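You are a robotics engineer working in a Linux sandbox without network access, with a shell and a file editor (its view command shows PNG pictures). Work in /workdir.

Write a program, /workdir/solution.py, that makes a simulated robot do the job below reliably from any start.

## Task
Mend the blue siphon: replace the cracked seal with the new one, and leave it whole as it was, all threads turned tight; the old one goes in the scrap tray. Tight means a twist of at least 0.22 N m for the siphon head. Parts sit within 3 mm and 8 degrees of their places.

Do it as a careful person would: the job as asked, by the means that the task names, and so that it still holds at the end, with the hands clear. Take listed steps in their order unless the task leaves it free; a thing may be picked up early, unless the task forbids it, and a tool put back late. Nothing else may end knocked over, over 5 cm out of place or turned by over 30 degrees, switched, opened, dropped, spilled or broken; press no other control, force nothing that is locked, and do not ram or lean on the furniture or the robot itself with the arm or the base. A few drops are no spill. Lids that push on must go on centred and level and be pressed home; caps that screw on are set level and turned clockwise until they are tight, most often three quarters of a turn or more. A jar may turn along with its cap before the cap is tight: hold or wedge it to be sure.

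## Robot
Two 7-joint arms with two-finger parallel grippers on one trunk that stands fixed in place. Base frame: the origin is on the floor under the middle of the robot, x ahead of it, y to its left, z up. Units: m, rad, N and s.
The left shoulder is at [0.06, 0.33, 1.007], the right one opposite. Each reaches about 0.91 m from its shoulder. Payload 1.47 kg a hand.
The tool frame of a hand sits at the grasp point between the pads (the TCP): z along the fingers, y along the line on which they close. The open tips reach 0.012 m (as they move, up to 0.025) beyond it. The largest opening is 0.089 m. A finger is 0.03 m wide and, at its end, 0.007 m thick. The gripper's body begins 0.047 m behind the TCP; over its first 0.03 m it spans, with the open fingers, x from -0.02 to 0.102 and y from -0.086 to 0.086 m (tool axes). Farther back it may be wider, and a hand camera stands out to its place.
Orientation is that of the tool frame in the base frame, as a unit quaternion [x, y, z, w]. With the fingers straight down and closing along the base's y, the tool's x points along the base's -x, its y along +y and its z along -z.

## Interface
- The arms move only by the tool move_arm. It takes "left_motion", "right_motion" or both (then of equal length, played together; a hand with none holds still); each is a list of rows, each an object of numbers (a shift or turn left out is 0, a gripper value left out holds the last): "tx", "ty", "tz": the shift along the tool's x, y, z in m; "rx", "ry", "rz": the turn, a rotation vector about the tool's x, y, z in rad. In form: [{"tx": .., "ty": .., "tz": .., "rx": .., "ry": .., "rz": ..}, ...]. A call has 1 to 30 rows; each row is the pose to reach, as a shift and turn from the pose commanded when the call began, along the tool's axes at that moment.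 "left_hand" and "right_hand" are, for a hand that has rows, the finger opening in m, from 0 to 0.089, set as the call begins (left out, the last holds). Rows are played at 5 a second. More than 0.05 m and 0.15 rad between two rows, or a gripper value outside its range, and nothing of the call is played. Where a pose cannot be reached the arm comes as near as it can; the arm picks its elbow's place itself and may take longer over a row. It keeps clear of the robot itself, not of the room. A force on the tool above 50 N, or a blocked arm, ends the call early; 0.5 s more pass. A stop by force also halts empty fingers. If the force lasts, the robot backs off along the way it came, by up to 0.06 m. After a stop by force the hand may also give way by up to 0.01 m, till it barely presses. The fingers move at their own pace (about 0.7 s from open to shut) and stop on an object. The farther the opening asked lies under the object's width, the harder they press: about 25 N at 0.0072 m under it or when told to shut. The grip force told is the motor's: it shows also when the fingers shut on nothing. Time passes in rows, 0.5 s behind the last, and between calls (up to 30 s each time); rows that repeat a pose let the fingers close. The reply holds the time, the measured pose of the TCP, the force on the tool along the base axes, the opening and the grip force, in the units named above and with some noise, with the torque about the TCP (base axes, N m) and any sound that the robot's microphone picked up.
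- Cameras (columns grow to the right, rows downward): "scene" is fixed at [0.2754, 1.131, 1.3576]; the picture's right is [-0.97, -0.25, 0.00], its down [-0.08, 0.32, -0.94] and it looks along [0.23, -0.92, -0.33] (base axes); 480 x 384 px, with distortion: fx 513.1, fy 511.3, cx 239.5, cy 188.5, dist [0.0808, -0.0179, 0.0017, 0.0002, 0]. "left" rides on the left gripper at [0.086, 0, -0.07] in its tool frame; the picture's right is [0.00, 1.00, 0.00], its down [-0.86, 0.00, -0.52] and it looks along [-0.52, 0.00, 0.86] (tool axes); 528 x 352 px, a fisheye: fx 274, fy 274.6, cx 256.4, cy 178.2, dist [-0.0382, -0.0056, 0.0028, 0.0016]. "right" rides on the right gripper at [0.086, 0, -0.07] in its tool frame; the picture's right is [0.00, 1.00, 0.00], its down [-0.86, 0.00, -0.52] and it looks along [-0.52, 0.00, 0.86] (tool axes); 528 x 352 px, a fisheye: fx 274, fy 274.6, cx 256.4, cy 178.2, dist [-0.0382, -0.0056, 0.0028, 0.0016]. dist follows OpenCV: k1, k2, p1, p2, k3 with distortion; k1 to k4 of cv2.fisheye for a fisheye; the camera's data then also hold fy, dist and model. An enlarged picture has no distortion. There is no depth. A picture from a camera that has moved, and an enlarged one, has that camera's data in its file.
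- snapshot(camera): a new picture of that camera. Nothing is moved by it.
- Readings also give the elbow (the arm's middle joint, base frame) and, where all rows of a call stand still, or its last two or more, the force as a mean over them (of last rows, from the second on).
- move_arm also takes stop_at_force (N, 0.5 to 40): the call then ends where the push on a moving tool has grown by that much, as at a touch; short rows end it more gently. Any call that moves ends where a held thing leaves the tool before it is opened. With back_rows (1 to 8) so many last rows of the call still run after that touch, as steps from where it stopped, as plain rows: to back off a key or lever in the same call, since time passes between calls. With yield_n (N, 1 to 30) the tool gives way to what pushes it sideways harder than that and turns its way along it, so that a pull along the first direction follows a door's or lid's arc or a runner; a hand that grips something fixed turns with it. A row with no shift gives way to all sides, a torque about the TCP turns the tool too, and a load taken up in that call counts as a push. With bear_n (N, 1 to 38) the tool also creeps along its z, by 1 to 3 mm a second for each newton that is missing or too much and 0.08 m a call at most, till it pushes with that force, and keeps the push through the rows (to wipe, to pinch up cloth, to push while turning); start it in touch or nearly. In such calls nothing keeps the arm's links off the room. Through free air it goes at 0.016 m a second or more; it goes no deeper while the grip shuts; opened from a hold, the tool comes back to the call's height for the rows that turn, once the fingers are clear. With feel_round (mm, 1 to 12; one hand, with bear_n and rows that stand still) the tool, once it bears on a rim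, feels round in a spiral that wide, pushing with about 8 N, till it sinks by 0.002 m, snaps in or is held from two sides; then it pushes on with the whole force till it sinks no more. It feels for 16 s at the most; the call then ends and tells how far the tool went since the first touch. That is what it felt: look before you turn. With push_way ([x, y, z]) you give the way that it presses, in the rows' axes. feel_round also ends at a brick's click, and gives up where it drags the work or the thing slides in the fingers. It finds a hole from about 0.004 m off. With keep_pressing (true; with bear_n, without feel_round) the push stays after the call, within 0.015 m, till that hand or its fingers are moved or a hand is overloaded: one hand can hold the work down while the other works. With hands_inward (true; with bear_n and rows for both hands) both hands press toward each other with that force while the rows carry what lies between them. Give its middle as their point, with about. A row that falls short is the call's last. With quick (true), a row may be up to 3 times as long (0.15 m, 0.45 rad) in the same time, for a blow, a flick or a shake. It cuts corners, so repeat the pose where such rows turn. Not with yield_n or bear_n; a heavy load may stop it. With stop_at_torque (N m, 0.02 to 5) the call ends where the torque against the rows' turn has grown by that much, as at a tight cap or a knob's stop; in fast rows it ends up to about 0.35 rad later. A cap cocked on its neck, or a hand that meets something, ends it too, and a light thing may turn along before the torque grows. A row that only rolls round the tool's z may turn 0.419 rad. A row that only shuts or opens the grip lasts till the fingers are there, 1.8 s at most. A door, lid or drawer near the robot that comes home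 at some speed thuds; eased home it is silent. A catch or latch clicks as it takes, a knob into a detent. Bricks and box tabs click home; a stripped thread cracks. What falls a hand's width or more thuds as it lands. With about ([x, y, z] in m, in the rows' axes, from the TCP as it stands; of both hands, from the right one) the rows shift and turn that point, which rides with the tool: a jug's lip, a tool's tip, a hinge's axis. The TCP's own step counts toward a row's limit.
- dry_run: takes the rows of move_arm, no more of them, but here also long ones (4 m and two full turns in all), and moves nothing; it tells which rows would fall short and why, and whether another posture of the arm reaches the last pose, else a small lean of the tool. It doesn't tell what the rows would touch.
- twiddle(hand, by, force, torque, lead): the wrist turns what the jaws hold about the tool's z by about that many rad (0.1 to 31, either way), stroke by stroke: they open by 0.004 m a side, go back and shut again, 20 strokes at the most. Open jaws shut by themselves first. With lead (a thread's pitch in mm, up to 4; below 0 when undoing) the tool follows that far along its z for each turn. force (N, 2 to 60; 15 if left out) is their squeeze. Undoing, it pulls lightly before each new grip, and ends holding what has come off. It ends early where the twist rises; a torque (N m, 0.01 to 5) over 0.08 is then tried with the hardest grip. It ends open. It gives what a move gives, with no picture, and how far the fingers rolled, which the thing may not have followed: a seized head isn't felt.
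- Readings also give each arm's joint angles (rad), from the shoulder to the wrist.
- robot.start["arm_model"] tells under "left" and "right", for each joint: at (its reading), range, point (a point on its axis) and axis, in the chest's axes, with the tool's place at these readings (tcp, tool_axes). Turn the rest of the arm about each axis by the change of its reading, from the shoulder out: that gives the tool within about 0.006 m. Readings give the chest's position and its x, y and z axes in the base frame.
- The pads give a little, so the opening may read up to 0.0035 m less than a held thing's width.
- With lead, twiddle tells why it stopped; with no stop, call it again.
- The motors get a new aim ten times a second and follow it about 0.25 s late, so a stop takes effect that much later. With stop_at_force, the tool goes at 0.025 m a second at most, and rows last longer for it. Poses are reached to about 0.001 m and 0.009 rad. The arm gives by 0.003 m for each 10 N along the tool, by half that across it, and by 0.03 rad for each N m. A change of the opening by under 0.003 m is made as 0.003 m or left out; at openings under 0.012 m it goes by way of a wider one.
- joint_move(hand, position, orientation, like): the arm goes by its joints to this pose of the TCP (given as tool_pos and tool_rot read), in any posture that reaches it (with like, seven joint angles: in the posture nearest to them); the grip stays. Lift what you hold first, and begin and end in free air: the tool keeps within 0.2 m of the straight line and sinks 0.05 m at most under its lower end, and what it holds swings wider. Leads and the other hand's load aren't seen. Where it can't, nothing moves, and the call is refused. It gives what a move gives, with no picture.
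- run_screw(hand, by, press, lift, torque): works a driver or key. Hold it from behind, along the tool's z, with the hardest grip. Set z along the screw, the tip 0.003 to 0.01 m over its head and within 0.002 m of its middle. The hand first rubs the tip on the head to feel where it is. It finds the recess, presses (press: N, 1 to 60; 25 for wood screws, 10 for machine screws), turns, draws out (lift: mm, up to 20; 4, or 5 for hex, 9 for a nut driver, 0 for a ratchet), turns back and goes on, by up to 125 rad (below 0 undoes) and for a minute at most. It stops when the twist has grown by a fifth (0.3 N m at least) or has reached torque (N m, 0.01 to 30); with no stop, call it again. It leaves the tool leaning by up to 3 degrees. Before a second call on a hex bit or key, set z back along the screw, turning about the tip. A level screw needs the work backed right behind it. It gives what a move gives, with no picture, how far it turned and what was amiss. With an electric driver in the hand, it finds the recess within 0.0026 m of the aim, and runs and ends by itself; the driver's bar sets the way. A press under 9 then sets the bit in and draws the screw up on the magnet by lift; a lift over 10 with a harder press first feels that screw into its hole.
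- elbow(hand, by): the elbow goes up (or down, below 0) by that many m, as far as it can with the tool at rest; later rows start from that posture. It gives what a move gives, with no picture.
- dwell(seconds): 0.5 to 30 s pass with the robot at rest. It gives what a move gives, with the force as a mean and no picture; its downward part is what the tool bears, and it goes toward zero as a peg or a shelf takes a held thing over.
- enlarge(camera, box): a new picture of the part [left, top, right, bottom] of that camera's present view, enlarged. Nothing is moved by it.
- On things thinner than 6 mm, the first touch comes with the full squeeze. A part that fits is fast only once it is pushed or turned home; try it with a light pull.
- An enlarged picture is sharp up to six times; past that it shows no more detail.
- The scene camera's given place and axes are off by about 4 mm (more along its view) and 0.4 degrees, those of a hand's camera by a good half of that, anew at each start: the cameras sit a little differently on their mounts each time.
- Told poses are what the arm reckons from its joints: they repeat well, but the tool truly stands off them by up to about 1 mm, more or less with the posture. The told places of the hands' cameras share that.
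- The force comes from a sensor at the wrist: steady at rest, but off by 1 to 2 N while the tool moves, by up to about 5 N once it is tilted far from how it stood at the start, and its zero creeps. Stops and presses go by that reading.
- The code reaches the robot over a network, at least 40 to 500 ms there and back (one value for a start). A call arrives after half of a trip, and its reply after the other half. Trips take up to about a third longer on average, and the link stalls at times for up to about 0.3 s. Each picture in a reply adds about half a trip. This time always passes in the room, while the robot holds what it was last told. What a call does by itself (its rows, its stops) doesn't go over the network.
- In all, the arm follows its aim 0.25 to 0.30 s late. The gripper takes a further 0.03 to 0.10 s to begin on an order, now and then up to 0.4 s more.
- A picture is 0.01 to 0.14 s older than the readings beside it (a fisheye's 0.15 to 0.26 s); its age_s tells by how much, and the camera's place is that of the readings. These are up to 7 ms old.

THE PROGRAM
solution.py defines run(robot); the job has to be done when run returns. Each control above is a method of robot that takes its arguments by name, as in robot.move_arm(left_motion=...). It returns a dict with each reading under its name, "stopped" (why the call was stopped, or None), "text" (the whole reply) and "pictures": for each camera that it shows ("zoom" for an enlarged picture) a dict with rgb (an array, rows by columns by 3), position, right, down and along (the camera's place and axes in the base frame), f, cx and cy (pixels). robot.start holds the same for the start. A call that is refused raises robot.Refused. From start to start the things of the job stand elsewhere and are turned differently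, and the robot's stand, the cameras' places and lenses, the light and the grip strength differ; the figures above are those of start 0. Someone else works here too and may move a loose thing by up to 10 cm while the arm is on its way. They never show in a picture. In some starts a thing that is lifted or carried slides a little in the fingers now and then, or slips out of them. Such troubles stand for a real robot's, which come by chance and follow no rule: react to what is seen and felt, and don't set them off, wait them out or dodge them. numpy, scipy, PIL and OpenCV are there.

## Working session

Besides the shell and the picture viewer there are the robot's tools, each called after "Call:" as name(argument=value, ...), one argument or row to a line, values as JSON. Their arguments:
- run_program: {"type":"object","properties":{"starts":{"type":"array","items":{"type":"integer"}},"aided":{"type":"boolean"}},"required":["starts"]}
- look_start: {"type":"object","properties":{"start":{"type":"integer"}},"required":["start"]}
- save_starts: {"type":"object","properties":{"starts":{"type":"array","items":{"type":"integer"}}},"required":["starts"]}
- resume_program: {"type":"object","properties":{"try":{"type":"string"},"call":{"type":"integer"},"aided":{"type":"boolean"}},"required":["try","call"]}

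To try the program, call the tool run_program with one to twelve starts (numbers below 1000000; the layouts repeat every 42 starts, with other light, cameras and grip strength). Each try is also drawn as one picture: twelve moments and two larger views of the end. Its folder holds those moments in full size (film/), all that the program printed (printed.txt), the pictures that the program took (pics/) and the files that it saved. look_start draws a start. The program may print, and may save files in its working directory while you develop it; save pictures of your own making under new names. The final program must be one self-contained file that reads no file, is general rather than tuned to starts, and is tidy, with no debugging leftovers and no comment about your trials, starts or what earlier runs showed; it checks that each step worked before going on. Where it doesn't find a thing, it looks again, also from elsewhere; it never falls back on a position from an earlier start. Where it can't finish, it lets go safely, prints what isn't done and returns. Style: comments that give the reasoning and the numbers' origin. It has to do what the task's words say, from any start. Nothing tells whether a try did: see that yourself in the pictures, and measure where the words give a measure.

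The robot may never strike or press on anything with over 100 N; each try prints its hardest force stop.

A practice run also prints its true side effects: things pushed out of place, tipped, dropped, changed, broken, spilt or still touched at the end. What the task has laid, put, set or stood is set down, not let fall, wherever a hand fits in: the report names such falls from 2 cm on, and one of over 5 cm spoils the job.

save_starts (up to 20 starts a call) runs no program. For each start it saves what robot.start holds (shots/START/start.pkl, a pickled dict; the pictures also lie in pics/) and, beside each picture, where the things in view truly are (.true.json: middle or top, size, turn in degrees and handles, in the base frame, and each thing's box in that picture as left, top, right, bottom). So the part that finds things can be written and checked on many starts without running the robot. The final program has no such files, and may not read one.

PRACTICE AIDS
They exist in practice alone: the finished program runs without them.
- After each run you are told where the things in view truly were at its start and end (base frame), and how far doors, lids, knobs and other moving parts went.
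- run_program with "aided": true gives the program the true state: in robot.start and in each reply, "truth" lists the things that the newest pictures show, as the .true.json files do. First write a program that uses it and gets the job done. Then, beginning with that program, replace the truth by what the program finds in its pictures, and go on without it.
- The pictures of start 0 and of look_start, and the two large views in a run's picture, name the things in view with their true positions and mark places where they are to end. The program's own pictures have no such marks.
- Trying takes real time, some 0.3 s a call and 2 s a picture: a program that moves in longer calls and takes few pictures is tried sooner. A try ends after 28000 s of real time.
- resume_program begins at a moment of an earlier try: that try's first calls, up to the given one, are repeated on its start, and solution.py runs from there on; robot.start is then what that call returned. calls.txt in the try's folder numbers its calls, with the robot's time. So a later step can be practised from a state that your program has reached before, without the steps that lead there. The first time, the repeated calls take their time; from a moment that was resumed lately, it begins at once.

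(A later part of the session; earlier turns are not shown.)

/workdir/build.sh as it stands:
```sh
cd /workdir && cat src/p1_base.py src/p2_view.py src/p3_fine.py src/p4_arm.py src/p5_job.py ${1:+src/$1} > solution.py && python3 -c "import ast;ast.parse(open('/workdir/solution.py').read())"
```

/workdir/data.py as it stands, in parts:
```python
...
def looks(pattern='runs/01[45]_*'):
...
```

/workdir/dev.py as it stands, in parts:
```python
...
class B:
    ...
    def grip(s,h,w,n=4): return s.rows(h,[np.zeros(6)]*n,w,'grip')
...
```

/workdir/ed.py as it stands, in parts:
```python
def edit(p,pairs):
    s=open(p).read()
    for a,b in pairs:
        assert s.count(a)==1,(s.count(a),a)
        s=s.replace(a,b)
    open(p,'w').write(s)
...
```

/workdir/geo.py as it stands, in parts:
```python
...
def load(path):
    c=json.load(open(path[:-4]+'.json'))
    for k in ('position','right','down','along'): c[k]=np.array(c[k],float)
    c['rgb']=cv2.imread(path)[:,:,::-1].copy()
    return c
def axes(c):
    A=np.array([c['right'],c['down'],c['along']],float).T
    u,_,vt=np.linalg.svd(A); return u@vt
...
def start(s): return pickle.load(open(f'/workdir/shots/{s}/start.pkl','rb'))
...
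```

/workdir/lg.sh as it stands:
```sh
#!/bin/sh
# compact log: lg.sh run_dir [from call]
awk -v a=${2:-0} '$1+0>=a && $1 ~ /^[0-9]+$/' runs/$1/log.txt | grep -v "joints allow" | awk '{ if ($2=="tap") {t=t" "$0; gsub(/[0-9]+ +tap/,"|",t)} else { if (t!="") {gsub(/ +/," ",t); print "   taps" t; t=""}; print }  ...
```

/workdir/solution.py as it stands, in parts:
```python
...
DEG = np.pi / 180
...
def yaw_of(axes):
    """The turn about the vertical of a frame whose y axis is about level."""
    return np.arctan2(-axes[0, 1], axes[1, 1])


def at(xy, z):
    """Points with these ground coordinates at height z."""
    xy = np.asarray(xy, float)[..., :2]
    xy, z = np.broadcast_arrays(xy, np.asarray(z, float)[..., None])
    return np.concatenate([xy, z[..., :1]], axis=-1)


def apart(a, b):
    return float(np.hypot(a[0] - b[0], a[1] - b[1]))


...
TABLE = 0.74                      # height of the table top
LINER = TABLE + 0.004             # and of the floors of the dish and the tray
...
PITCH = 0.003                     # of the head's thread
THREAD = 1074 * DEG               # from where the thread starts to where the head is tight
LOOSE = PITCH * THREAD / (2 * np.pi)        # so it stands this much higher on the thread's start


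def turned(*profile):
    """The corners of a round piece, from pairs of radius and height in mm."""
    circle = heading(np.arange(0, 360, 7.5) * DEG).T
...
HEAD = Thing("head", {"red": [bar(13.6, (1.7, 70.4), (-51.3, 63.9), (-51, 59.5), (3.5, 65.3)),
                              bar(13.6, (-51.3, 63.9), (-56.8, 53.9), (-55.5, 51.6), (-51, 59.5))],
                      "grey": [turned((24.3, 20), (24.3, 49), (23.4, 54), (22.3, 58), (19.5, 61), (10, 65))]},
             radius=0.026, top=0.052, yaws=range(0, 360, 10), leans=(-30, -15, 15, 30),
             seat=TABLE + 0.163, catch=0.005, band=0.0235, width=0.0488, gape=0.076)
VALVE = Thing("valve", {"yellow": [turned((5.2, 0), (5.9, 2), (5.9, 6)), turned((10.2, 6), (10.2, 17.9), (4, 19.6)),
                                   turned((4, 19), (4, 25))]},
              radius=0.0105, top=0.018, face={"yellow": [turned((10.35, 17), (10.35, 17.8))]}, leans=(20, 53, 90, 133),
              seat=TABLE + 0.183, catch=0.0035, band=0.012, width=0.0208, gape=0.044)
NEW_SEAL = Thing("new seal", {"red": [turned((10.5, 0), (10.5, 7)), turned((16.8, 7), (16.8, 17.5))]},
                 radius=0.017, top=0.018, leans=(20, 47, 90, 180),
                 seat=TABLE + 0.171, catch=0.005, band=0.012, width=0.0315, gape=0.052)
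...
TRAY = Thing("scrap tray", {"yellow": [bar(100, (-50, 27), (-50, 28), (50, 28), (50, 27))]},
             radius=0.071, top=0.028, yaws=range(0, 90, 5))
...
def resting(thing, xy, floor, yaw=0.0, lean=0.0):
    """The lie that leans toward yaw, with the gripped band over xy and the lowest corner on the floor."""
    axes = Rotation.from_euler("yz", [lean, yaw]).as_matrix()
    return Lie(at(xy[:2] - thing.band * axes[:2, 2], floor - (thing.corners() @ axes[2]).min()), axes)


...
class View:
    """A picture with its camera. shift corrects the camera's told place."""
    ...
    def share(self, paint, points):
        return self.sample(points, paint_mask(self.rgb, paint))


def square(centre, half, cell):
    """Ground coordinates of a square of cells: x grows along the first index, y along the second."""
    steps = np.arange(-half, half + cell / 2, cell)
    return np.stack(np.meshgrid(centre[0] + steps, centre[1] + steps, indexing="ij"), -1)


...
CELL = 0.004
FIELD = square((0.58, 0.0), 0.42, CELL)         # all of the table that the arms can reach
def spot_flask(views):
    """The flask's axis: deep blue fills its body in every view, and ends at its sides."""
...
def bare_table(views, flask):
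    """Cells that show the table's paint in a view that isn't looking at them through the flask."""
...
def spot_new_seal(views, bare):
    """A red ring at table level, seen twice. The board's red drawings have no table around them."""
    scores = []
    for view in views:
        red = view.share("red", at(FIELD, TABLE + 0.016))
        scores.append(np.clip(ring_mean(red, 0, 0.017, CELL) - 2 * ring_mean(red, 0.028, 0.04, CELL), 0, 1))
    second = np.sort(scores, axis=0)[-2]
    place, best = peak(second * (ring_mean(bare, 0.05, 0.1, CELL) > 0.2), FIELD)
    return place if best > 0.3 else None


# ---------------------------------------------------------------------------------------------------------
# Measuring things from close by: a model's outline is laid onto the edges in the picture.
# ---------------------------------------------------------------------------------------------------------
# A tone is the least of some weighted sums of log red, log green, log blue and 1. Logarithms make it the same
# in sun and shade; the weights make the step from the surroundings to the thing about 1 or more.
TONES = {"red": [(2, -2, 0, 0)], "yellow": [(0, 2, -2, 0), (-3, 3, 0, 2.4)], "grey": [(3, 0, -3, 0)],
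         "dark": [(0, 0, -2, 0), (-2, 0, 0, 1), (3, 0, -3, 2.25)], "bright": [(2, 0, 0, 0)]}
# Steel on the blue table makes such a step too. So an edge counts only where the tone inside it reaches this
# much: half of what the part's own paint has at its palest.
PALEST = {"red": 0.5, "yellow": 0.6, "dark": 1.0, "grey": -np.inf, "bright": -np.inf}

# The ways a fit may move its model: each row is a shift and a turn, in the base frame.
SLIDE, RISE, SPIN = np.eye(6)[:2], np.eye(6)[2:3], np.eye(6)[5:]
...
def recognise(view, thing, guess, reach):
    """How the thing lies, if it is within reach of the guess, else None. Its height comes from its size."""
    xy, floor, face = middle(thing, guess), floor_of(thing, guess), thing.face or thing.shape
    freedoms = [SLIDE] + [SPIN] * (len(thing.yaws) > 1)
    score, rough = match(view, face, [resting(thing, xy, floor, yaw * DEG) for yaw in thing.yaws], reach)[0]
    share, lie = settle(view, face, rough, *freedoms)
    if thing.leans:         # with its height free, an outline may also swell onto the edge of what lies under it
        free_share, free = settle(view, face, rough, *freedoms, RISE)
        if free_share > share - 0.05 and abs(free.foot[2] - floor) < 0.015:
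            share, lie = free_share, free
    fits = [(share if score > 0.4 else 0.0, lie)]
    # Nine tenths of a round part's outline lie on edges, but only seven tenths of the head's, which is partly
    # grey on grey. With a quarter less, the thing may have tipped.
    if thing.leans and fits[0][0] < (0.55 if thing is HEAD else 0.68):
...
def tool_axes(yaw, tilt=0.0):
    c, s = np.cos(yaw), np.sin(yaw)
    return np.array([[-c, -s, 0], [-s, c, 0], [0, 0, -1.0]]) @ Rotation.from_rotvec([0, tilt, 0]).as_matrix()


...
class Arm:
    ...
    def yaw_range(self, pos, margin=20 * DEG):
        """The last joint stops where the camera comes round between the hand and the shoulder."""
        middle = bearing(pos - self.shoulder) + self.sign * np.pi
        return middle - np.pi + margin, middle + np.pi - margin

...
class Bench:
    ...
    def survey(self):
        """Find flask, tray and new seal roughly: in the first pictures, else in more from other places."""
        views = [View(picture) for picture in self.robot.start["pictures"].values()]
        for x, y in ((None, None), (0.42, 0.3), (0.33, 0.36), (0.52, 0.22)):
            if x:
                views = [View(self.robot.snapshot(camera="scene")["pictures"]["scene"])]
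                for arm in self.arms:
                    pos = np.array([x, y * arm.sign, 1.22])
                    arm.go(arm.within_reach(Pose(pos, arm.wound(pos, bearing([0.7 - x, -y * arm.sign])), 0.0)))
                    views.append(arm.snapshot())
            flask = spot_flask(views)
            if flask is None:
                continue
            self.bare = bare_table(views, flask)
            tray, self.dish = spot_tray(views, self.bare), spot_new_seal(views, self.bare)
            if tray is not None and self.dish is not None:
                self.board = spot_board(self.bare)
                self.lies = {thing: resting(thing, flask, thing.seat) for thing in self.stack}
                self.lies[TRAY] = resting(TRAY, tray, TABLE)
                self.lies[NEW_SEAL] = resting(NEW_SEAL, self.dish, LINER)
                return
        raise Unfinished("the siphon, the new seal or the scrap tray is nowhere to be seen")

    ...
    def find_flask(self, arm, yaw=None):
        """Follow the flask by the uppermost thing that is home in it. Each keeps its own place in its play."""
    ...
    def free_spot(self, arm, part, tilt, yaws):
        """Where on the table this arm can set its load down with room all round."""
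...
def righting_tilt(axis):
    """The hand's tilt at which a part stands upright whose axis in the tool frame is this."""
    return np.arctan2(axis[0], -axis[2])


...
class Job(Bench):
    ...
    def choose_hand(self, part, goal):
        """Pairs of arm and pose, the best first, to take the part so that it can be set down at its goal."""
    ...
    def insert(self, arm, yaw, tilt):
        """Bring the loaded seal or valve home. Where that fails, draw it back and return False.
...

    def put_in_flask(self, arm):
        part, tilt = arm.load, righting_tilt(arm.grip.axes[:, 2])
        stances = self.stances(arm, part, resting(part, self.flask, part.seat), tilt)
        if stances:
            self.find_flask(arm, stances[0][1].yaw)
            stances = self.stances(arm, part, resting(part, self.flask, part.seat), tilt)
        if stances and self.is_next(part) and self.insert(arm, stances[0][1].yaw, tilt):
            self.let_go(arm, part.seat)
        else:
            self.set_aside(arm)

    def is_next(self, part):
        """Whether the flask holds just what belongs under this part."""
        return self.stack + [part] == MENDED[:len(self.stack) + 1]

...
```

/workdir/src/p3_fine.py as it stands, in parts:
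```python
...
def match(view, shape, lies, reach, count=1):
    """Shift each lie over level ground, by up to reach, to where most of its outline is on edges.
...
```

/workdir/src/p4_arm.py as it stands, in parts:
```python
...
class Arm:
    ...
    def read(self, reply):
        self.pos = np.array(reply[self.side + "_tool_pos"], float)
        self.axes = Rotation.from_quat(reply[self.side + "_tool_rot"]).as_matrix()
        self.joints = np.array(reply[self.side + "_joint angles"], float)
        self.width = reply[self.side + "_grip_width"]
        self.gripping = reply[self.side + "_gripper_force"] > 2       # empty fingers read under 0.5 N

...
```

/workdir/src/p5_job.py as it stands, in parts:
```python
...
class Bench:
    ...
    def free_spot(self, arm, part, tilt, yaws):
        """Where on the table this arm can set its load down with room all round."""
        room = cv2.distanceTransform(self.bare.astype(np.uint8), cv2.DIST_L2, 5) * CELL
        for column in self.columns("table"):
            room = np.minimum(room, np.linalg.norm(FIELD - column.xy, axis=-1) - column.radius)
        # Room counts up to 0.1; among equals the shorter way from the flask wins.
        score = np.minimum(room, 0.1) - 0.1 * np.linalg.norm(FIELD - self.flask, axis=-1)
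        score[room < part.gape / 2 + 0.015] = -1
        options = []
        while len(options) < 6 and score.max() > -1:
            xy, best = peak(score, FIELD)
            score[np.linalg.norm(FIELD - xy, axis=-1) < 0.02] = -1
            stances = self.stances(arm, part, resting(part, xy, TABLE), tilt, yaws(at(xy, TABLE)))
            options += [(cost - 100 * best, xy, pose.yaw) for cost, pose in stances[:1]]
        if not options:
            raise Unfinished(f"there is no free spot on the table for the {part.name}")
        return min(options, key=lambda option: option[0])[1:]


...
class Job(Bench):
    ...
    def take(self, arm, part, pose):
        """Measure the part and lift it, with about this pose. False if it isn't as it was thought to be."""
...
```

View /workdir/my/t8_new.png

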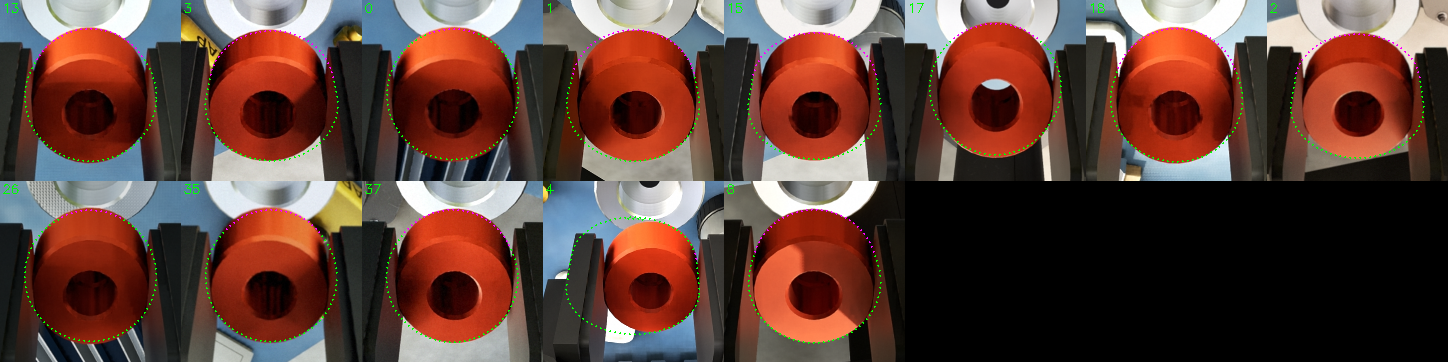

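```bash
cd /workdir; cat > t26.py <<'E'
# does the seal's yaw follow the hand's? and does the flask turn?
import json,glob,re
for d in sorted(glob.glob('runs/043_*')+glob.glob('runs/057_*')+glob.glob('runs/058_*')+glob.glob('runs/059_*')):
    try: L=json.load(open(d+'/looks.json'))
    except: continue
    log=open(d+'/log.txt').read().splitlines()
    mv={int(l.split()[0]):l for l in open(d+'/moves.txt')}
    def yaw(n):
        while n not in mv: n-=1
        return float(re.search(r'yaw (\S+) tilt (\S+)',mv[n]).group(1)),float(re.search(r'yaw (\S+) tilt (\S+)',mv[n]).group(2))
    takes=[int(l.split()[0]) for l in log if re.match(r'\d+ take \w+ new seal.*True',l)]
    if not takes: continue
    t=takes[-1]
    before=[l for l in L if l['kind']=='new seal' and l['truth'] and l['call']<t][-1]
    after=[l for l in L if l['kind']=='new seal' and l['truth'] and l['call']>t]
    if not after: continue
    after=after[0]
    n=after['call']
    rel=[k for k in mv if t<k<n and float(re.search(r' w(\S+)',mv[k]).group(1))>0.038]
    if not rel: continue
    y0,t0=yaw(t-2); y1,t1=yaw(rel[0])
    h0=[l['truth']['yaw'] for l in L if l['kind']=='head' and l['truth']][0]
    fl=[l['truth']['yaw'] for l in L if l['kind']=='flask' and l['truth']]
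    err=(after['truth']['yaw']-before['truth']['yaw']-(y1-y0)+180)%360-180
    print(d[5:],'tilt %3.0f'%t0,'handturn %5.0f'%((y1-y0+180)%360-180),'sealerr %5.1f'%err,' hand-seal mod30 %4.0f'%((y0-before['truth']['yaw']+15)%30-15),' flask turned',fl[-1]-h0 if fl else None, 'taps',sum(1 for l in log if ' tap ' in l and t<int(l.split()[0])<n))
E
python3 t26.py
```

```text
043_start53 tilt  -4 handturn    44 sealerr  -0.2  hand-seal mod30   -8  flask turned 0.0 taps 1
043_start54 tilt  -0 handturn    -2 sealerr   0.6  hand-seal mod30    3  flask turned 1.0 taps 1
043_start55 tilt   0 handturn     1 sealerr   0.6  hand-seal mod30   -5  flask turned 1.0 taps 1
043_start56 tilt  -0 handturn    -0 sealerr  -0.6  hand-seal mod30    1  flask turned 1.0 taps 1
043_start57 tilt  -0 handturn     4 sealerr   2.2  hand-seal mod30   -9  flask turned 2.0 taps 10
043_start58 tilt   0 handturn     2 sealerr   1.2  hand-seal mod30   -9  flask turned 1.0 taps 1
043_start59 tilt   8 handturn    -1 sealerr  -0.7  hand-seal mod30    3  flask turned 0.0 taps 2
043_start60 tilt  -0 handturn   -14 sealerr  -0.4  hand-seal mod30    6  flask turned 0.0 taps 1
043_start61 tilt  -4 handturn     4 sealerr  -4.0  hand-seal mod30    7  flask turned 1.0 taps 1
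043_start62 tilt   0 handturn    -3 sealerr   0.3  hand-seal mod30   -1  flask turned 1.0 taps 1
043_start63 tilt   0 handturn    53 sealerr   0.8  hand-seal mod30   -2  flask turned 0.0 taps 2
043_start64 tilt  -0 handturn     2 sealerr  -1.3  hand-seal mod30   11  flask turned 0.0 taps 1
057_start53 tilt  -4 handturn    44 sealerr   0.3  hand-seal mod30   -8  flask turned 0.0 taps 1
057_start54 tilt   0 handturn    -1 sealerr  -3.3  hand-seal mod30    3  flask turned 1.0 taps 1
057_start55 tilt  -0 handturn     2 sealerr   0.7  hand-seal mod30   -5  flask turned 0.0 taps 1
057_start56 tilt   0 handturn    -0 sealerr  -0.8  hand-seal mod30    1  flask turned 1.0 taps 1
057_start57 tilt  -0 handturn     4 sealerr   1.0  hand-seal mod30   -9  flask turned 2.0 taps 2
057_start58 tilt   0 handturn     2 sealerr   0.1  hand-seal mod30    1  flask turned 1.0 taps 1
057_start59 tilt   8 handturn    -2 sealerr   0.0  hand-seal mod30    3  flask turned 1.0 taps 1
057_start60 tilt  -0 handturn   -14 sealerr  -1.1  hand-seal mod30    6  flask turned 0.0 taps 2
057_start61 tilt  -4 handturn     4 sealerr  -1.0  hand-seal mod30    7  flask turned 1.0 taps 1
057_start62 tilt  -0 handturn    -3 sealerr  10.1  hand-seal mod30   -1  flask turned 1.0 taps 1
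057_start63 tilt   0 handturn    53 sealerr   0.7  hand-seal mod30   -2  flask turned 0.0 taps 3
057_start64 tilt  -0 handturn     3 sealerr  -4.6  hand-seal mod30   11  flask turned 0.0 taps 1
058_start65 tilt   0 handturn     4 sealerr  -0.4  hand-seal mod30    0  flask turned 1.0 taps 1
058_start66 tilt   0 handturn    -4 sealerr   0.9  hand-seal mod30  -10  flask turned -1.0 taps 1
058_start67 tilt   0 handturn    -0 sealerr   7.5  hand-seal mod30   -2  flask turned 0.0 taps 1
058_start68 tilt   0 handturn    -5 sealerr   0.3  hand-seal mod30  -14  flask turned 1.0 taps 1
058_start69 tilt  -0 handturn     0 sealerr  -0.3  hand-seal mod30    4  flask turned 0.0 taps 1
058_start70 tilt   0 handturn    -4 sealerr   0.1  hand-seal mod30   10  flask turned -1.0 taps 1
058_start71 tilt  -0 handturn    -4 sealerr   0.8  hand-seal mod30  -13  flask turned -1.0 taps 1
058_start72 tilt  -4 handturn    -4 sealerr   3.9  hand-seal mod30   -5  flask turned 2.0 taps 1
058_start73 tilt   4 handturn     4 sealerr   0.0  hand-seal mod30   -7  flask turned -1.0 taps 1
058_start74 tilt   0 handturn     3 sealerr   1.0  hand-seal mod30  -12  flask turned 0.0 taps 2
058_start75 tilt   0 handturn    -0 sealerr   0.4  hand-seal mod30   -3  flask turned 0.0 taps 1
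058_start76 tilt   0 handturn    -2 sealerr  -5.2  hand-seal mod30   10  flask turned -1.0 taps 3
059_start77 tilt   0 handturn     2 sealerr  -0.8  hand-seal mod30   10  flask turned 0.0 taps 1
059_start78 tilt   0 handturn    -2 sealerr  -0.2  hand-seal mod30   -0  flask turned 2.0 taps 1
059_start79 tilt   0 handturn     4 sealerr  -0.3  hand-seal mod30   -7  flask turned -1.0 taps 1
059_start80 tilt   0 handturn    -1 sealerr   0.2  hand-seal mod30   -3  flask turned 0.0 taps 1
059_start81 tilt   0 handturn    -0 sealerr   0.4  hand-seal mod30  -10  flask turned 0.0 taps 1
059_start82 tilt   0 handturn     5 sealerr   0.7  hand-seal mod30   -4  flask turned 1.0 taps 1
059_start84 tilt  -0 handturn     5 sealerr   0.3  hand-seal mod30    0  flask turned 0.0 taps 1
059_start85 tilt   0 handturn     3 sealerr   0.3  hand-seal mod30   -4  flask turned 0.0 taps 1
059_start86 tilt   0 handturn    -4 sealerr   5.8  hand-seal mod30  -10  flask turned -1.0 taps 5
059_start87 tilt  -0 handturn     3 sealerr   1.2  hand-seal mod30  -10  flask turned 0.0 taps 1
059_start88 tilt   0 handturn     5 sealerr   0.6  hand-seal mod30   -6  flask turned 1.0 taps 1
```

```bash
cd /workdir; sh lg.sh 059_start83 80 300 | head -30; awk '$1>=92 && $1<=116' runs/059_start83/moves.txt | sed 's/ q\[.*el\[[^]]*\]//' | cut -c1-330; cat runs/059_start83/printed.txt | head
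```

```text
87 slip 0.58 0.41
107 ! left stopped in row 6 (left hand): the held thing left the tool; the commanded pose is now the measured one [('heard', 'thud')]
108 ! left [('heard', 'thud, thud')]
112 look l head NONE ([0.503, 0.121, 0.025], 93)
115 look l head NONE ([0.503, 0.121, 0.025], 93)
118 scan left head -> []
122 scan left head -> []
126 untwist left [ 3.1 -0.8 -2.1 0.7 -0.7 1.9 2.9] -> [ 0.5 0.7 -0.5 0.7 0.3 1.9 2.6] [ 0.5 -0.7 -0.2]
129 scan left head -> []
132 scan left head -> []
135 scan left head -> []
138 scan left head -> []
143 scan left head -> []
148 scan left head -> []
148 Traceback (most recent call last):
148 calls 148
92 t194.2 l n5 [0.562, 0.029, 0.9532] yaw 137.4 tilt 0.0 F[-0.4, -0.4, 0.2] T[0.07, -0.05, 0.0] w0.0764 0.0  []
93 t196.1 l n4 [0.5623, 0.0294, 0.9537] yaw 137.4 tilt 0.1 F[1.2, 1.1, 1.3] T[0.03, 0.05, 0.01] w0.0489 28.2  []
94 t199.4 l n12 [0.5623, 0.0297, 0.9544] yaw -129.0 tilt 0.0 F[-1.2, 2.2, 2.4] T[0.04, -0.03, -0.02] w0.0489 27.2  []
95 t202.4 l n11 [0.5622, 0.0294, 0.9551] yaw -43.1 tilt 0.3 F[-1.9, 1.9, 0.6] T[0.09, -0.01, -0.01] w0.0489 28.0  []
96 t204.4 l n6 [0.562, 0.0296, 0.9592] yaw -43.2 tilt 0.1 F[-1.3, 1.0, -1.2] T[0.09, -0.05, 0.0] w0.0489 27.8  []
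97 t205.8 l n3 [0.562, 0.0298, 0.9551] yaw -43.2 tilt 0.0 F[-1.4, 0.3, 0.8] T[0.04, -0.07, -0.01] w0.0489 27.8  []
98 t207.8 r n4 [0.562, 0.027, 0.8848] yaw 85.5 tilt -90.0 F[0.0, 0.8, -1.1] T[0.18, -0.02, 0.01] w0.0756 0.0  []
99 t209.6 r n5 [0.5544, -0.063, 0.8854] yaw 85.4 tilt -90.0 F[-0.1, 0.7, -0.9] T[0.16, -0.02, -0.01] w0.0756 0.0  []
100 t211.2 r n4 [0.5464, -0.1729, 0.9651] yaw 85.5 tilt -89.9 F[0.1, 0.9, -0.9] T[0.15, -0.02, 0.04] w0.0756 0.0  []
101 t214.5 r n12 [0.3098, -0.4006, 1.1505] yaw 55.0 tilt -0.3 F[0.0, 0.1, -0.2] T[-0.02, 0.01, 0.0] w0.0756 0.1  []
102 t216.1 l n4 [0.5622, 0.0297, 0.9548] yaw -43.2 tilt -0.1 F[-1.7, 0.3, 3.3] T[0.08, -0.08, 0.0] w0.0489 17.8  []
103 t217.9 l n5 [0.5622, 0.0297, 0.9662] yaw -43.2 tilt -0.1 F[-0.5, 0.0, -0.7] T[0.0, -0.08, 0.0] w0.0489 17.0  []
104 t219.5 l n4 [0.5621, 0.0294, 0.9996] yaw -43.2 tilt -0.1 F[-0.5, -0.3, -0.9] T[0.05, -0.06, 0.0] w0.0489 17.0  []
105 t220.7 l n1 [0.562, 0.0303, 1.0194] yaw -42.7 tilt 0.0 F[-0.5, -0.1, -0.4] T[0.01, -0.08, 0.0] w0.0489 17.3  []
106 t222.8 l n6 [0.5, 0.1599, 1.0186] yaw -41.2 tilt -0.2 F[-0.5, -0.1, -0.6] T[0.02, -0.09, 0.01] w0.0489 16.9  []
107 t224.6 l n7 [0.5003, 0.1604, 0.8974] yaw -41.2 tilt -0.1 F[-0.4, 0.3, 0.3] T[-0.03, -0.07, 0.0] w0.0451 0.0 stopped in row 6 (left hand): the held thing left the tool; the commanded pose is now the measured one [('heard', 'thud')]
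108 t226.6 l n6 [0.5003, 0.1597, 0.9483] yaw -41.2 tilt -0.2 F[-0.3, -0.4, 0.2] T[0.06, -0.04, 0.01] w0.0451 0.1  [('heard', 'thud, thud')]
109 t228.6 l n4 [0.5001, 0.1599, 0.947] yaw -41.2 tilt -0.3 F[0.0, -0.1, 0.4] T[0.02, 0.0, 0.01] w0.0764 0.1  []
110 t230.1 l n3 [0.5413, 0.1243, 0.8563] yaw -41.2 tilt -0.1 F[-0.5, 0.2, 0.1] T[-0.03, -0.08, 0.0] w0.0764 0.1  []
113 t238.5 l n12 [0.4646, 0.1191, 0.8568] yaw -131.3 tilt 0.0 F[-0.3, -0.2, 0.0] T[0.02, -0.03, 0.0] w0.0764 0.0  []
116 t246.8 l n12 [0.5132, 0.1489, 1.0216] yaw -40.9 tilt -0.0 F[-0.2, -0.2, 0.1] T[0.02, -0.05, 0.0] w0.0764 0.0  []
Stopped: the head is nowhere to be seen.
Not done: the cracked seal into the scrap tray; the new seal into the flask; the valve into the new seal; the head back on, tight.
```

```bash
cd /workdir; grep -l "left the tool" runs/*/moves.txt | while read f; do d=$(dirname $f); grep "left the tool" $f | sed 's/ F\[.*el\[[^]]*\]//' | cut -c1-260 | sed "s|^|${d#runs/} |"; done; grep -c recover runs/0[345]*/log.txt | grep -v ":0"
```

```text
014_start3 110 t221.2 l n4 [0.5405, 0.1357, 0.799] yaw -142.1 tilt 0.1 stopped in row 4 (left hand): the held thing left the tool; the commanded pose i []
015_start2 175 t382.0 l n5 [0.5915, 0.103, 0.7856] yaw 167.3 tilt 0.0 stopped in row 5 (left hand): the held thing left the tool; the commanded pose i []
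015_start35 184 t350.9 r n3 [0.5241, -0.152, 0.814] yaw 60.8 tilt -0.1 stopped in row 3 (right hand): the held thing left the tool; the commanded pose  []
015_start36 82 t178.4 l n10 [0.401, 0.1393, 1.0046] yaw -41.1 tilt -0.4 stopped in row 10 (left hand): the held thing left the tool; the commanded pose  []
021_start3 189 t352.4 r n4 [0.4641, 0.1007, 0.8131] yaw -93.2 tilt -0.1 stopped in row 4 (right hand): the held thing left the tool; the commanded pose is now the measured one []
025_start13 154 t271.7 l n10 [0.5161, 0.0558, 0.9287] yaw -61.8 tilt 0.0 stopped in row 8 (left hand): the held thing left the tool; the commanded pose is now the measured one [('heard', 'thud')]
027_start36 179 t328.6 l n8 [0.3712, -0.0744, 0.9397] yaw -92.3 tilt -0.3 stopped in row 6 (left hand): the held thing left the tool; the commanded pose is now the measured one [('heard', 'thud')]
034_start42 236 t417.7 l n4 [0.4959, 0.0999, 0.8276] yaw -57.6 tilt -0.0 stopped in row 4 (left hand): the held thing left the tool; the commanded pose is now the measured one []
034_start48 204 t439.7 r n8 [0.7319, -0.2733, 0.9844] yaw -55.0 tilt -0.1 stopped in row 8 (right hand): the held thing left the tool; the commanded pose is now the measured one [('heard', 'thud')]
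034_start49 128 t243.8 r n8 [0.6721, -0.1478, 0.8131] yaw -83.2 tilt -0.0 stopped in row 8 (right hand): the held thing left the tool; the commanded pose is now the measured one []
034_start52 229 t414.8 l n8 [0.3941, 0.0118, 1.0065] yaw -62.7 tilt -0.0 stopped in row 8 (left hand): the held thing left the tool; the commanded pose is now the measured one [('heard', 'thud')]
057_start62 129 t248.9 r n5 [0.4997, 0.0762, 1.0011] yaw -77.7 tilt -0.1 stopped in row 5 (right hand): the held thing left the tool; the commanded pose is now the measured one [('heard', 'thud')]
057_start62 256 t451.7 l n5 [0.5157, 0.0896, 0.8055] yaw 90.2 tilt 54.9 stopped in row 5 (left hand): the held thing left the tool; the commanded pose is now the measured one []
058_start66 213 t374.5 l n8 [0.4529, 0.2076, 0.9939] yaw -67.4 tilt -0.0 stopped in row 8 (left hand): the held thing left the tool; the commanded pose is now the measured one [('heard', 'thud')]
058_start67 127 t274.6 l n5 [0.5958, 0.0163, 0.9673] yaw -60.3 tilt -0.1 stopped in row 5 (left hand): the held thing left the tool; the commanded pose is now the measured one []
058_start71 183 t364.9 l n4 [0.6705, -0.0341, 0.777] yaw 169.3 tilt -0.1 stopped in row 4 (left hand): the held thing left the tool; the commanded pose is now the measured one []
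058_start74 117 t271.4 r n4 [0.4781, -0.0091, 0.9997] yaw -163.2 tilt -0.3 stopped in row 4 (right hand): the held thing left the tool; the commanded pose is now the measured one []
059_start83 107 t224.6 l n7 [0.5003, 0.1604, 0.8974] yaw -41.2 tilt -0.1 stopped in row 6 (left hand): the held thing left the tool; the commanded pose is now the measured one [('heard', 'thud')]
059_start85 179 t353.1 l n4 [0.4648, -0.0975, 0.7765] yaw -147.0 tilt 0.1 stopped in row 4 (left hand): the held thing left the tool; the commanded pose is now the measured one []
059_start87 191 t366.4 r n4 [0.6557, -0.0914, 0.7767] yaw 52.0 tilt -0.2 stopped in row 4 (right hand): the held thing left the tool; the commanded pose is now the measured one []
059_start87 269 t534.5 r n4 [0.5239, -0.0036, 0.9437] yaw 168.2 tilt 0.0 stopped in row 4 (right hand): the held thing left the tool; the commanded pose is now the measured one [('heard', 'thud, thud, thud, thud')]
059_start88 205 t356.9 l n4 [0.4198, 0.0399, 0.8178] yaw -78.9 tilt 0.1 stopped in row 4 (left hand): the held thing left the tool; the commanded pose is now the measured one []
runs/034_start42/log.txt:2
runs/034_start48/log.txt:1
runs/034_start49/log.txt:1
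runs/034_start52/log.txt:2
runs/057_start62/log.txt:2
runs/058_start66/log.txt:1
runs/058_start67/log.txt:1
runs/058_start74/log.txt:1
runs/059_start83/log.txt:2
runs/059_start88/log.txt:1
```

```bash
cd /workdir; for x in "034_start42 236" "034_start52 229" "058_start66 213" "059_start88 205" "034_start48 204" "057_start62 129" "058_start67 127" "058_start74 117" "058_start71 183"; do set -- $x; echo "== $1"; sh lg.sh $1 $2 200 | head -7; done
```

```text
== 034_start42
236 ! left stopped in row 4 (left hand): the held thing left the tool; the commanded pose is now the measured one []
241 look l head NONE ([0.604, 0.086, 0.775], 173)
244 scan left head -> []
248 scan left head -> []
252 scan left head -> []
255 scan left head -> []
258 scan left head -> []
== 034_start52
229 ! left stopped in row 8 (left hand): the held thing left the tool; the commanded pose is now the measured one [('heard', 'thud')]
234 look l head NONE ([0.553, 0.023, 0.772], 142)
237 scan left head -> []
241 scan left head -> []
245 scan left head -> []
248 scan left head -> []
251 scan left head -> []
== 058_start66
213 ! left stopped in row 8 (left hand): the held thing left the tool; the commanded pose is now the measured one [('heard', 'thud')]
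219 look l valve yaw 243 [453.6 207.4 752.3] q [0.96] dg [ 0.8 -0.5 -0.2] err [0.6 0.4 0.3] -40.00 0
219 recover -> None
219 choose_hand valve flask -> ('left', 293, 0)
224 look l valve yaw 243 [453.6 207.5 752.2] q [0.96] dg [-0.1 0. -0.3] err [0.6 0.5 0.2] -40.00 0
234 take left valve -> True
236 KICK [ 0. -4. 0. 1.] ([0.534, 0.144, 0.92], 0, [0.552, 0.093, 0.973], 1, 236) [0.672, -0.005, 0.775]
== 059_start88
205 ! left stopped in row 4 (left hand): the held thing left the tool; the commanded pose is now the measured one []
210 look l valve yaw 281 [398.2 39.4 750.7] y -179.1 lean 86 q [0.39] dg [-9.1 -0.5 9.7] err [-0.8 -0.6 0.7] -88.00 91
213 look l valve yaw 191 [398.1 39.8 750.3] y -177.8 lean 91 q [0.0] dg [-9.2 0.2 10.6] err [-0.9 -0.2 0.3] -88.00 91
216 look l valve yaw 281 [398.9 39.3 750.5] y -177.3 lean 94 q [0.47] dg [ 0.8 -0.4 0.8] err [-0.1 -0.7 0.5] -88.00 91
216 recover -> None
216 choose_hand valve table -> ('left', 3, -25)
220 look l valve yaw 3 [399.1 39.9 750.4] y -177.9 lean 92 q [0.42] dg [ 0.2 0.5 -0.4] err [ 0.1 -0.1 0.4] -88.00 91
== 034_start48
204 ! right stopped in row 8 (right hand): the held thing left the tool; the commanded pose is now the measured one [('heard', 'thud')]
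205 ! right [('right hand out of reach, approached as far as the arm can', 'row 5 (row 5: the arm is stretched; short by 0.009 m and 0.0 rad)')]
209 look r valve NONE None
212 scan right valve -> [array([ 780.9, -207.4, 740. ]), array([ 708. , -174.4, 740. ]), array([ 717. , -363.3, 740. ])]
215 look r valve yaw -105 [ 779.5 -206.7 752.9] q [0.98] dg [-1.4 0.7 0.4] err [-0.5 1.3 0.9] -82.00 0
215 recover -> None
215 choose_hand valve flask -> ('right', -10, -8)
== 057_start62
129 ! right stopped in row 5 (right hand): the held thing left the tool; the commanded pose is now the measured one [('heard', 'thud')]
135 look r valve NONE None
140 look r valve NONE None
143 scan right valve -> [array([556.7, 141.7, 740. ])]
146 look r valve yaw -78 [557.9 141.5 751.2] y 33.8 lean 104 q [0.55] dg [-8.8 -6.9 14.2] err [-0.1 -0.5 1.2] -53.00 91
149 look r valve yaw -168 [556.9 141.7 750.3] y 36.5 lean 91 q [0.75] dg [-9.9 -7.4 10.6] err [-1.1 -0.3 0.3] -53.00 91
149 recover -> None
== 058_start67
127 ! left stopped in row 5 (left hand): the held thing left the tool; the commanded pose is now the measured one []
132 look l valve yaw 290 [595.8 14.8 935.5] q [0.75] dg [-0.2 -1.3 0. ] err [-0.2 0.8 0.5] -91.00 0
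132 recover -> None
132 choose_hand valve table -> ('left', 290, 0)
135 look l valve yaw 290 [595.9 15. 935.5] q [0.75] dg [0.1 0.2 0. ] err [-0.1 1. 0.5] -91.00 0
143 take left valve -> True
148 lower left -> -0.10
== 058_start74
117 ! right stopped in row 4 (right hand): the held thing left the tool; the commanded pose is now the measured one []
122 look r head yaw -163 [478.2 -9.5 946.5] y 17.8 lean 0 q [0.71] dg [ 0.1 -0.3 -0.5] err [-1.8 -0.5 -0.5] 17.00 0
122 recover -> None
122 choose_hand head table -> ('right', -162, 0)
125 look r head yaw -162 [478.5 -9.4 946.9] y 17.6 lean 0 q [0.74] dg [ 0.2 0.1 -0.1] err [-1.5 -0.4 -0.1] 17.00 0
133 take right head -> True
139 lower right -> 0.10
== 058_start71
183 ! left stopped in row 4 (left hand): the held thing left the tool; the commanded pose is now the measured one []
185 take left new seal -> True
189 look l flask yaw 166 [605.1 83.5 829. ] q [1.0] dg [-0.1 0.6 0. ] err [-1.9 0.5 0. ] -113.00 0
194 lower left -> -0.10
 taps | [0.2 0.4] -0.14
199 look l new seal yaw 166 [605.2 83.7 919.7] q [1.0] dg [-0.1 -0.2 -0.3] err [-1.8 0.7 -0.3] -91.00 0
199 move new seal flask -> None
```

```bash
cd /workdir; cat ed.py; sh build.sh; cat > t27.py <<'E'
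# dish yaw from the start pictures
import pickle,glob,json,numpy as np,cv2
from solution import *
def dish_yaw(views, dish, inner=0.034, outer=0.058, cell=0.001, blur=2):
    ground = square(dish, 0.07, cell)
    r = np.linalg.norm(ground - dish, axis=-1)
    rim = (r > inner) & (r < outer)
    total = 0; each=[]
    for view in views:
        bare = cv2.GaussianBlur(view.share("table", at(ground, TABLE + 0.008)), (0, 0), blur)
        dx, dy = np.gradient(bare)
        slope = (dx + 1j * dy)[rim]
        s=np.sum(np.abs(slope)**2 * np.exp(4j * np.angle(slope))); each.append(s); total += s
    return np.angle(total) / 4, each
E=[]
for d in sorted(glob.glob('shots/*')):
    st=pickle.load(open(d+'/start.pkl','rb'))
    T={}
    for f in glob.glob(d+'/pics/*.true.json'):
        for t in json.load(open(f))['things']: T[t['name']]=t
    views=[View(p) for p in st['pictures'].values()]
    flask=spot_flask(views); bare=bare_table(views,flask); dish=spot_new_seal(views,bare)
    if 'new seal' not in T or dish is None: print(d,'none'); continue
    y,each=dish_yaw(views,dish)
    e=(y/DEG-T['new seal']['yaw']+45)%90-45
    E.append(e)
    if abs(e)>2.5: print(d,round(e,1),[(round(abs(s),1),round((np.angle(s)/4/DEG-T['new seal']['yaw']+45)%90-45)) for s in each], T.get('spares dish',{}).get('size'))
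E=np.array(E); print(len(E),E.mean(),E.std(),np.abs(E).max())
E
python3 t27.py
```

```text
def edit(p,pairs):
    s=open(p).read()
    for a,b in pairs:
        assert s.count(a)==1,(s.count(a),a)
        s=s.replace(a,b)
    open(p,'w').write(s)
def cut(p,a,b,new):
    s=open(p).read(); assert s.count(a)==1,(s.count(a),a); i=s.index(a); j=s.index(b,i) if b else len(s); open(p,'w').write(s[:i]+new+s[j:])
J='src/p5_job.py'; F='src/p3_fine.py'; B='src/p1_base.py'; A='src/p4_arm.py'; V='src/p2_view.py'
shots/17 -3.0 [(np.float32(23.4), -1), (np.float32(20.1), 0), (np.float32(7.0), -19)] None
shots/900077 4.3 [(np.float32(13.6), 38), (np.float32(20.6), 0), (np.float32(4.0), -13)] None
shots/900090 4.1 [(np.float32(18.3), 6), (np.float32(18.8), 2), (np.float32(10.3), 4)] None
shots/900095 -2.9 [(np.float32(8.2), -10), (np.float32(22.9), -2), (np.float32(12.5), 0)] None
shots/900105 2.7 [(np.float32(14.5), 1), (np.float32(13.1), 0), (np.float32(6.2), 13)] None
shots/900119 2.8 [(np.float32(10.4), 13), (np.float32(18.1), -1), (np.float32(3.9), -5)] None
122 0.08651821 1.1213621 4.263977
```

```bash
cd /workdir; cp -r src old/src_v2e; python3 - <<'E'
from ed import *
edit(V,[('''    return place if best > 0.3 else None

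''','''    return place if best > 0.3 else None


def dish_yaw(views, dish):
    """The turn of the square dish, to about a degree: four times the slope's bearing is the same on all sides."""
    ground = square(dish, 0.07, 0.001)
    distance = np.linalg.norm(ground - dish, axis=-1)
    rim = (distance > 0.034) & (distance < 0.058)
    total = 0
    for view in views:
        dx, dy = np.gradient(cv2.GaussianBlur(view.share("table", at(ground, TABLE + 0.008)), (0, 0), 2))
        total += np.sum(((dx**2 + dy**2) * np.exp(4j * np.arctan2(dy, dx)))[rim])
    return np.angle(total) / 4

''')])
edit(F,[('''    score, rough = match(view, face, [resting(thing, xy, floor, yaw * DEG) for yaw in thing.yaws], reach)[0]
''','''    # No picture tells the turn of a round part, so it keeps that of the guess.
    lies = [resting(thing, xy, floor, yaw_of(guess.axes) + yaw * DEG) for yaw in thing.yaws]
    score, rough = match(view, face, lies, reach)[0]
''')])
edit(J,[('''resting(NEW_SEAL, self.dish, LINER)
''','''resting(NEW_SEAL, self.dish, LINER, dish_yaw(views, self.dish))
'''),
('''    def put_in_flask(self, arm):
        part, tilt = arm.load, righting_tilt(arm.grip.axes[:, 2])
        stances = self.stances(arm, part, resting(part, self.flask, part.seat), tilt)
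        if stances:
            self.find_flask(arm, stances[0][1].yaw)
            stances = self.stances(arm, part, resting(part, self.flask, part.seat), tilt)
        if stances and self.is_next(part) and self.insert(arm, stances[0][1].yaw, tilt):
''','''    def seating_yaw(self, arm, tilt):
        """The hand's yaw at which to bring its load home in the flask; None if it has no room or reach there."""
        seat, stances = resting(arm.load, self.flask, arm.load.seat), []
        if arm.load is NEW_SEAL:
            # The flask stands square to its head's first turn, and the seal came square to its dish.
            first = self.first_yaw + SNAG / 2 - yaw_of(tool_axes(0.0, tilt) @ arm.grip.axes)
            low, high = arm.yaw_range(seat.foot)
            stances = self.stances(arm, arm.load, seat, tilt, np.arange(low + (first - low) % SNAG, high, SNAG))
        stances = stances or self.stances(arm, arm.load, seat, tilt)
        return stances[0][1].yaw if stances else None

    def put_in_flask(self, arm):
        part, tilt = arm.load, righting_tilt(arm.grip.axes[:, 2])
        yaw = self.seating_yaw(arm, tilt)
        if yaw is not None:
            self.find_flask(arm, yaw)
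            yaw = self.seating_yaw(arm, tilt)
        if yaw is not None and self.is_next(part) and self.insert(arm, yaw, tilt):
''')])
edit(B,[('''LOOSE = PITCH * THREAD / (2 * np.pi)        # so it stands this much higher on the thread's start
''','''LOOSE = PITCH * THREAD / (2 * np.pi)        # so it stands this much higher on the thread's start
# Twelve times in a turn, the seal snags in the neck: there a jog can make it spring up and throw the valve
# off. One such turn is where it lies square to the flask, so it is set in midway between two of them.
SNAG = 30 * DEG
''')])
E
sh build.sh; cat > t28.py <<'E'
# where are head and valve set aside?
import pickle,glob,json,sys,numpy as np,cv2
from solution import *
class R: pass
tiles=[]
for n in range(0,42):
    r=R(); r.start=pickle.load(open('shots/%d/start.pkl'%n,'rb'))
    j=Job(r); j.survey(); j.turner,j.holder=sorted(j.arms,key=lambda a:apart(a.shoulder,j.flask))
    img=np.dstack([j.bare*90]*3).astype(np.uint8)
    px=lambda p:(int(round((p[1]-FIELD[0,0,1])/CELL)),int(round((p[0]-FIELD[0,0,0])/CELL)))
    for p,rad,c in ((j.flask,.042,(255,100,0)),(j.dish,.05,(200,200,200)),(j.lies[TRAY].foot,.06,(0,220,255))): cv2.circle(img,px(p),int(rad/CELL),c,1)
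    j.stack.pop(); del j.lies[HEAD]
    xy,yaw=j.free_spot(j.turner,HEAD,0.0,lambda p:None); j.lies[HEAD]=resting(HEAD,xy,TABLE); cv2.circle(img,px(xy),6,(0,0,255),-1)
    arm=j.choose_hand(VALVE,'table')[0][0]; j.stack.pop(); del j.lies[VALVE]
    v,yaw=j.free_spot(arm,VALVE,0.0,lambda p:None); cv2.circle(img,px(v),3,(0,255,0),-1)
    img=img[::-1,::-1][10:190].copy(); cv2.putText(img,str(n),(2,12),0,.4,(255,255,255)); tiles.append(img)
cv2.imwrite(sys.argv[1],np.vstack([np.hstack(tiles[i:i+7]) for i in range(0,42,7)]))
E
python3 t28.py my/spots_a.png
```

```text
(no output)
```

View /workdir/my/spots_a.png

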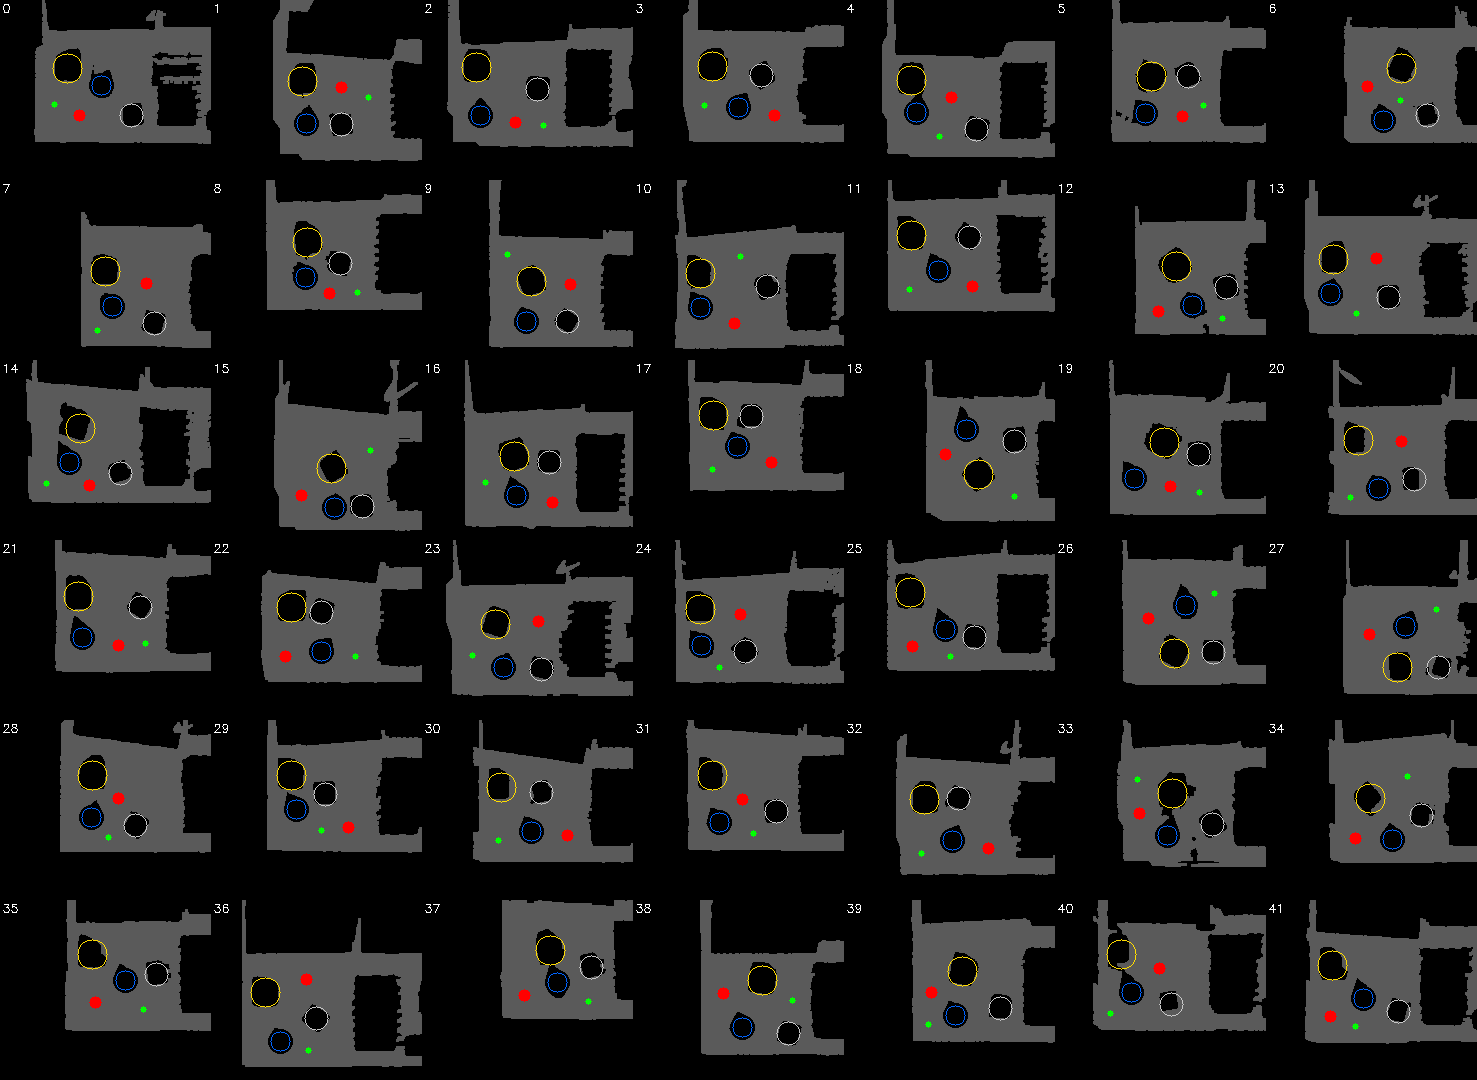

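```bash
cd /workdir; python3 - <<'E'
from ed import *
edit(J,[('''        # Room counts up to 0.1; among equals the shorter way from the flask wins.
        score = np.minimum(room, 0.1) - 0.1 * np.linalg.norm(FIELD - self.flask, axis=-1)
''','''        table = cv2.fillConvexPoly(np.zeros(room.shape, np.uint8),
                                   cv2.convexHull(cv2.findNonZero(self.bare.astype(np.uint8))), 1)
        inland = cv2.distanceTransform(table, cv2.DIST_L2, 5) * CELL
        # Room counts up to what the open fingers take. A part that slips may bounce and roll, so the way to the
        # table's edge counts too; among equals the shorter way from the flask wins.
        score = (np.minimum(room, part.gape / 2 + 0.045) + 0.3 * np.minimum(inland, 0.2)
                 - 0.1 * np.linalg.norm(FIELD - self.flask, axis=-1))
''')])
E
sh build.sh; python3 t28.py my/spots_b.png
```

```text
(no output)
```

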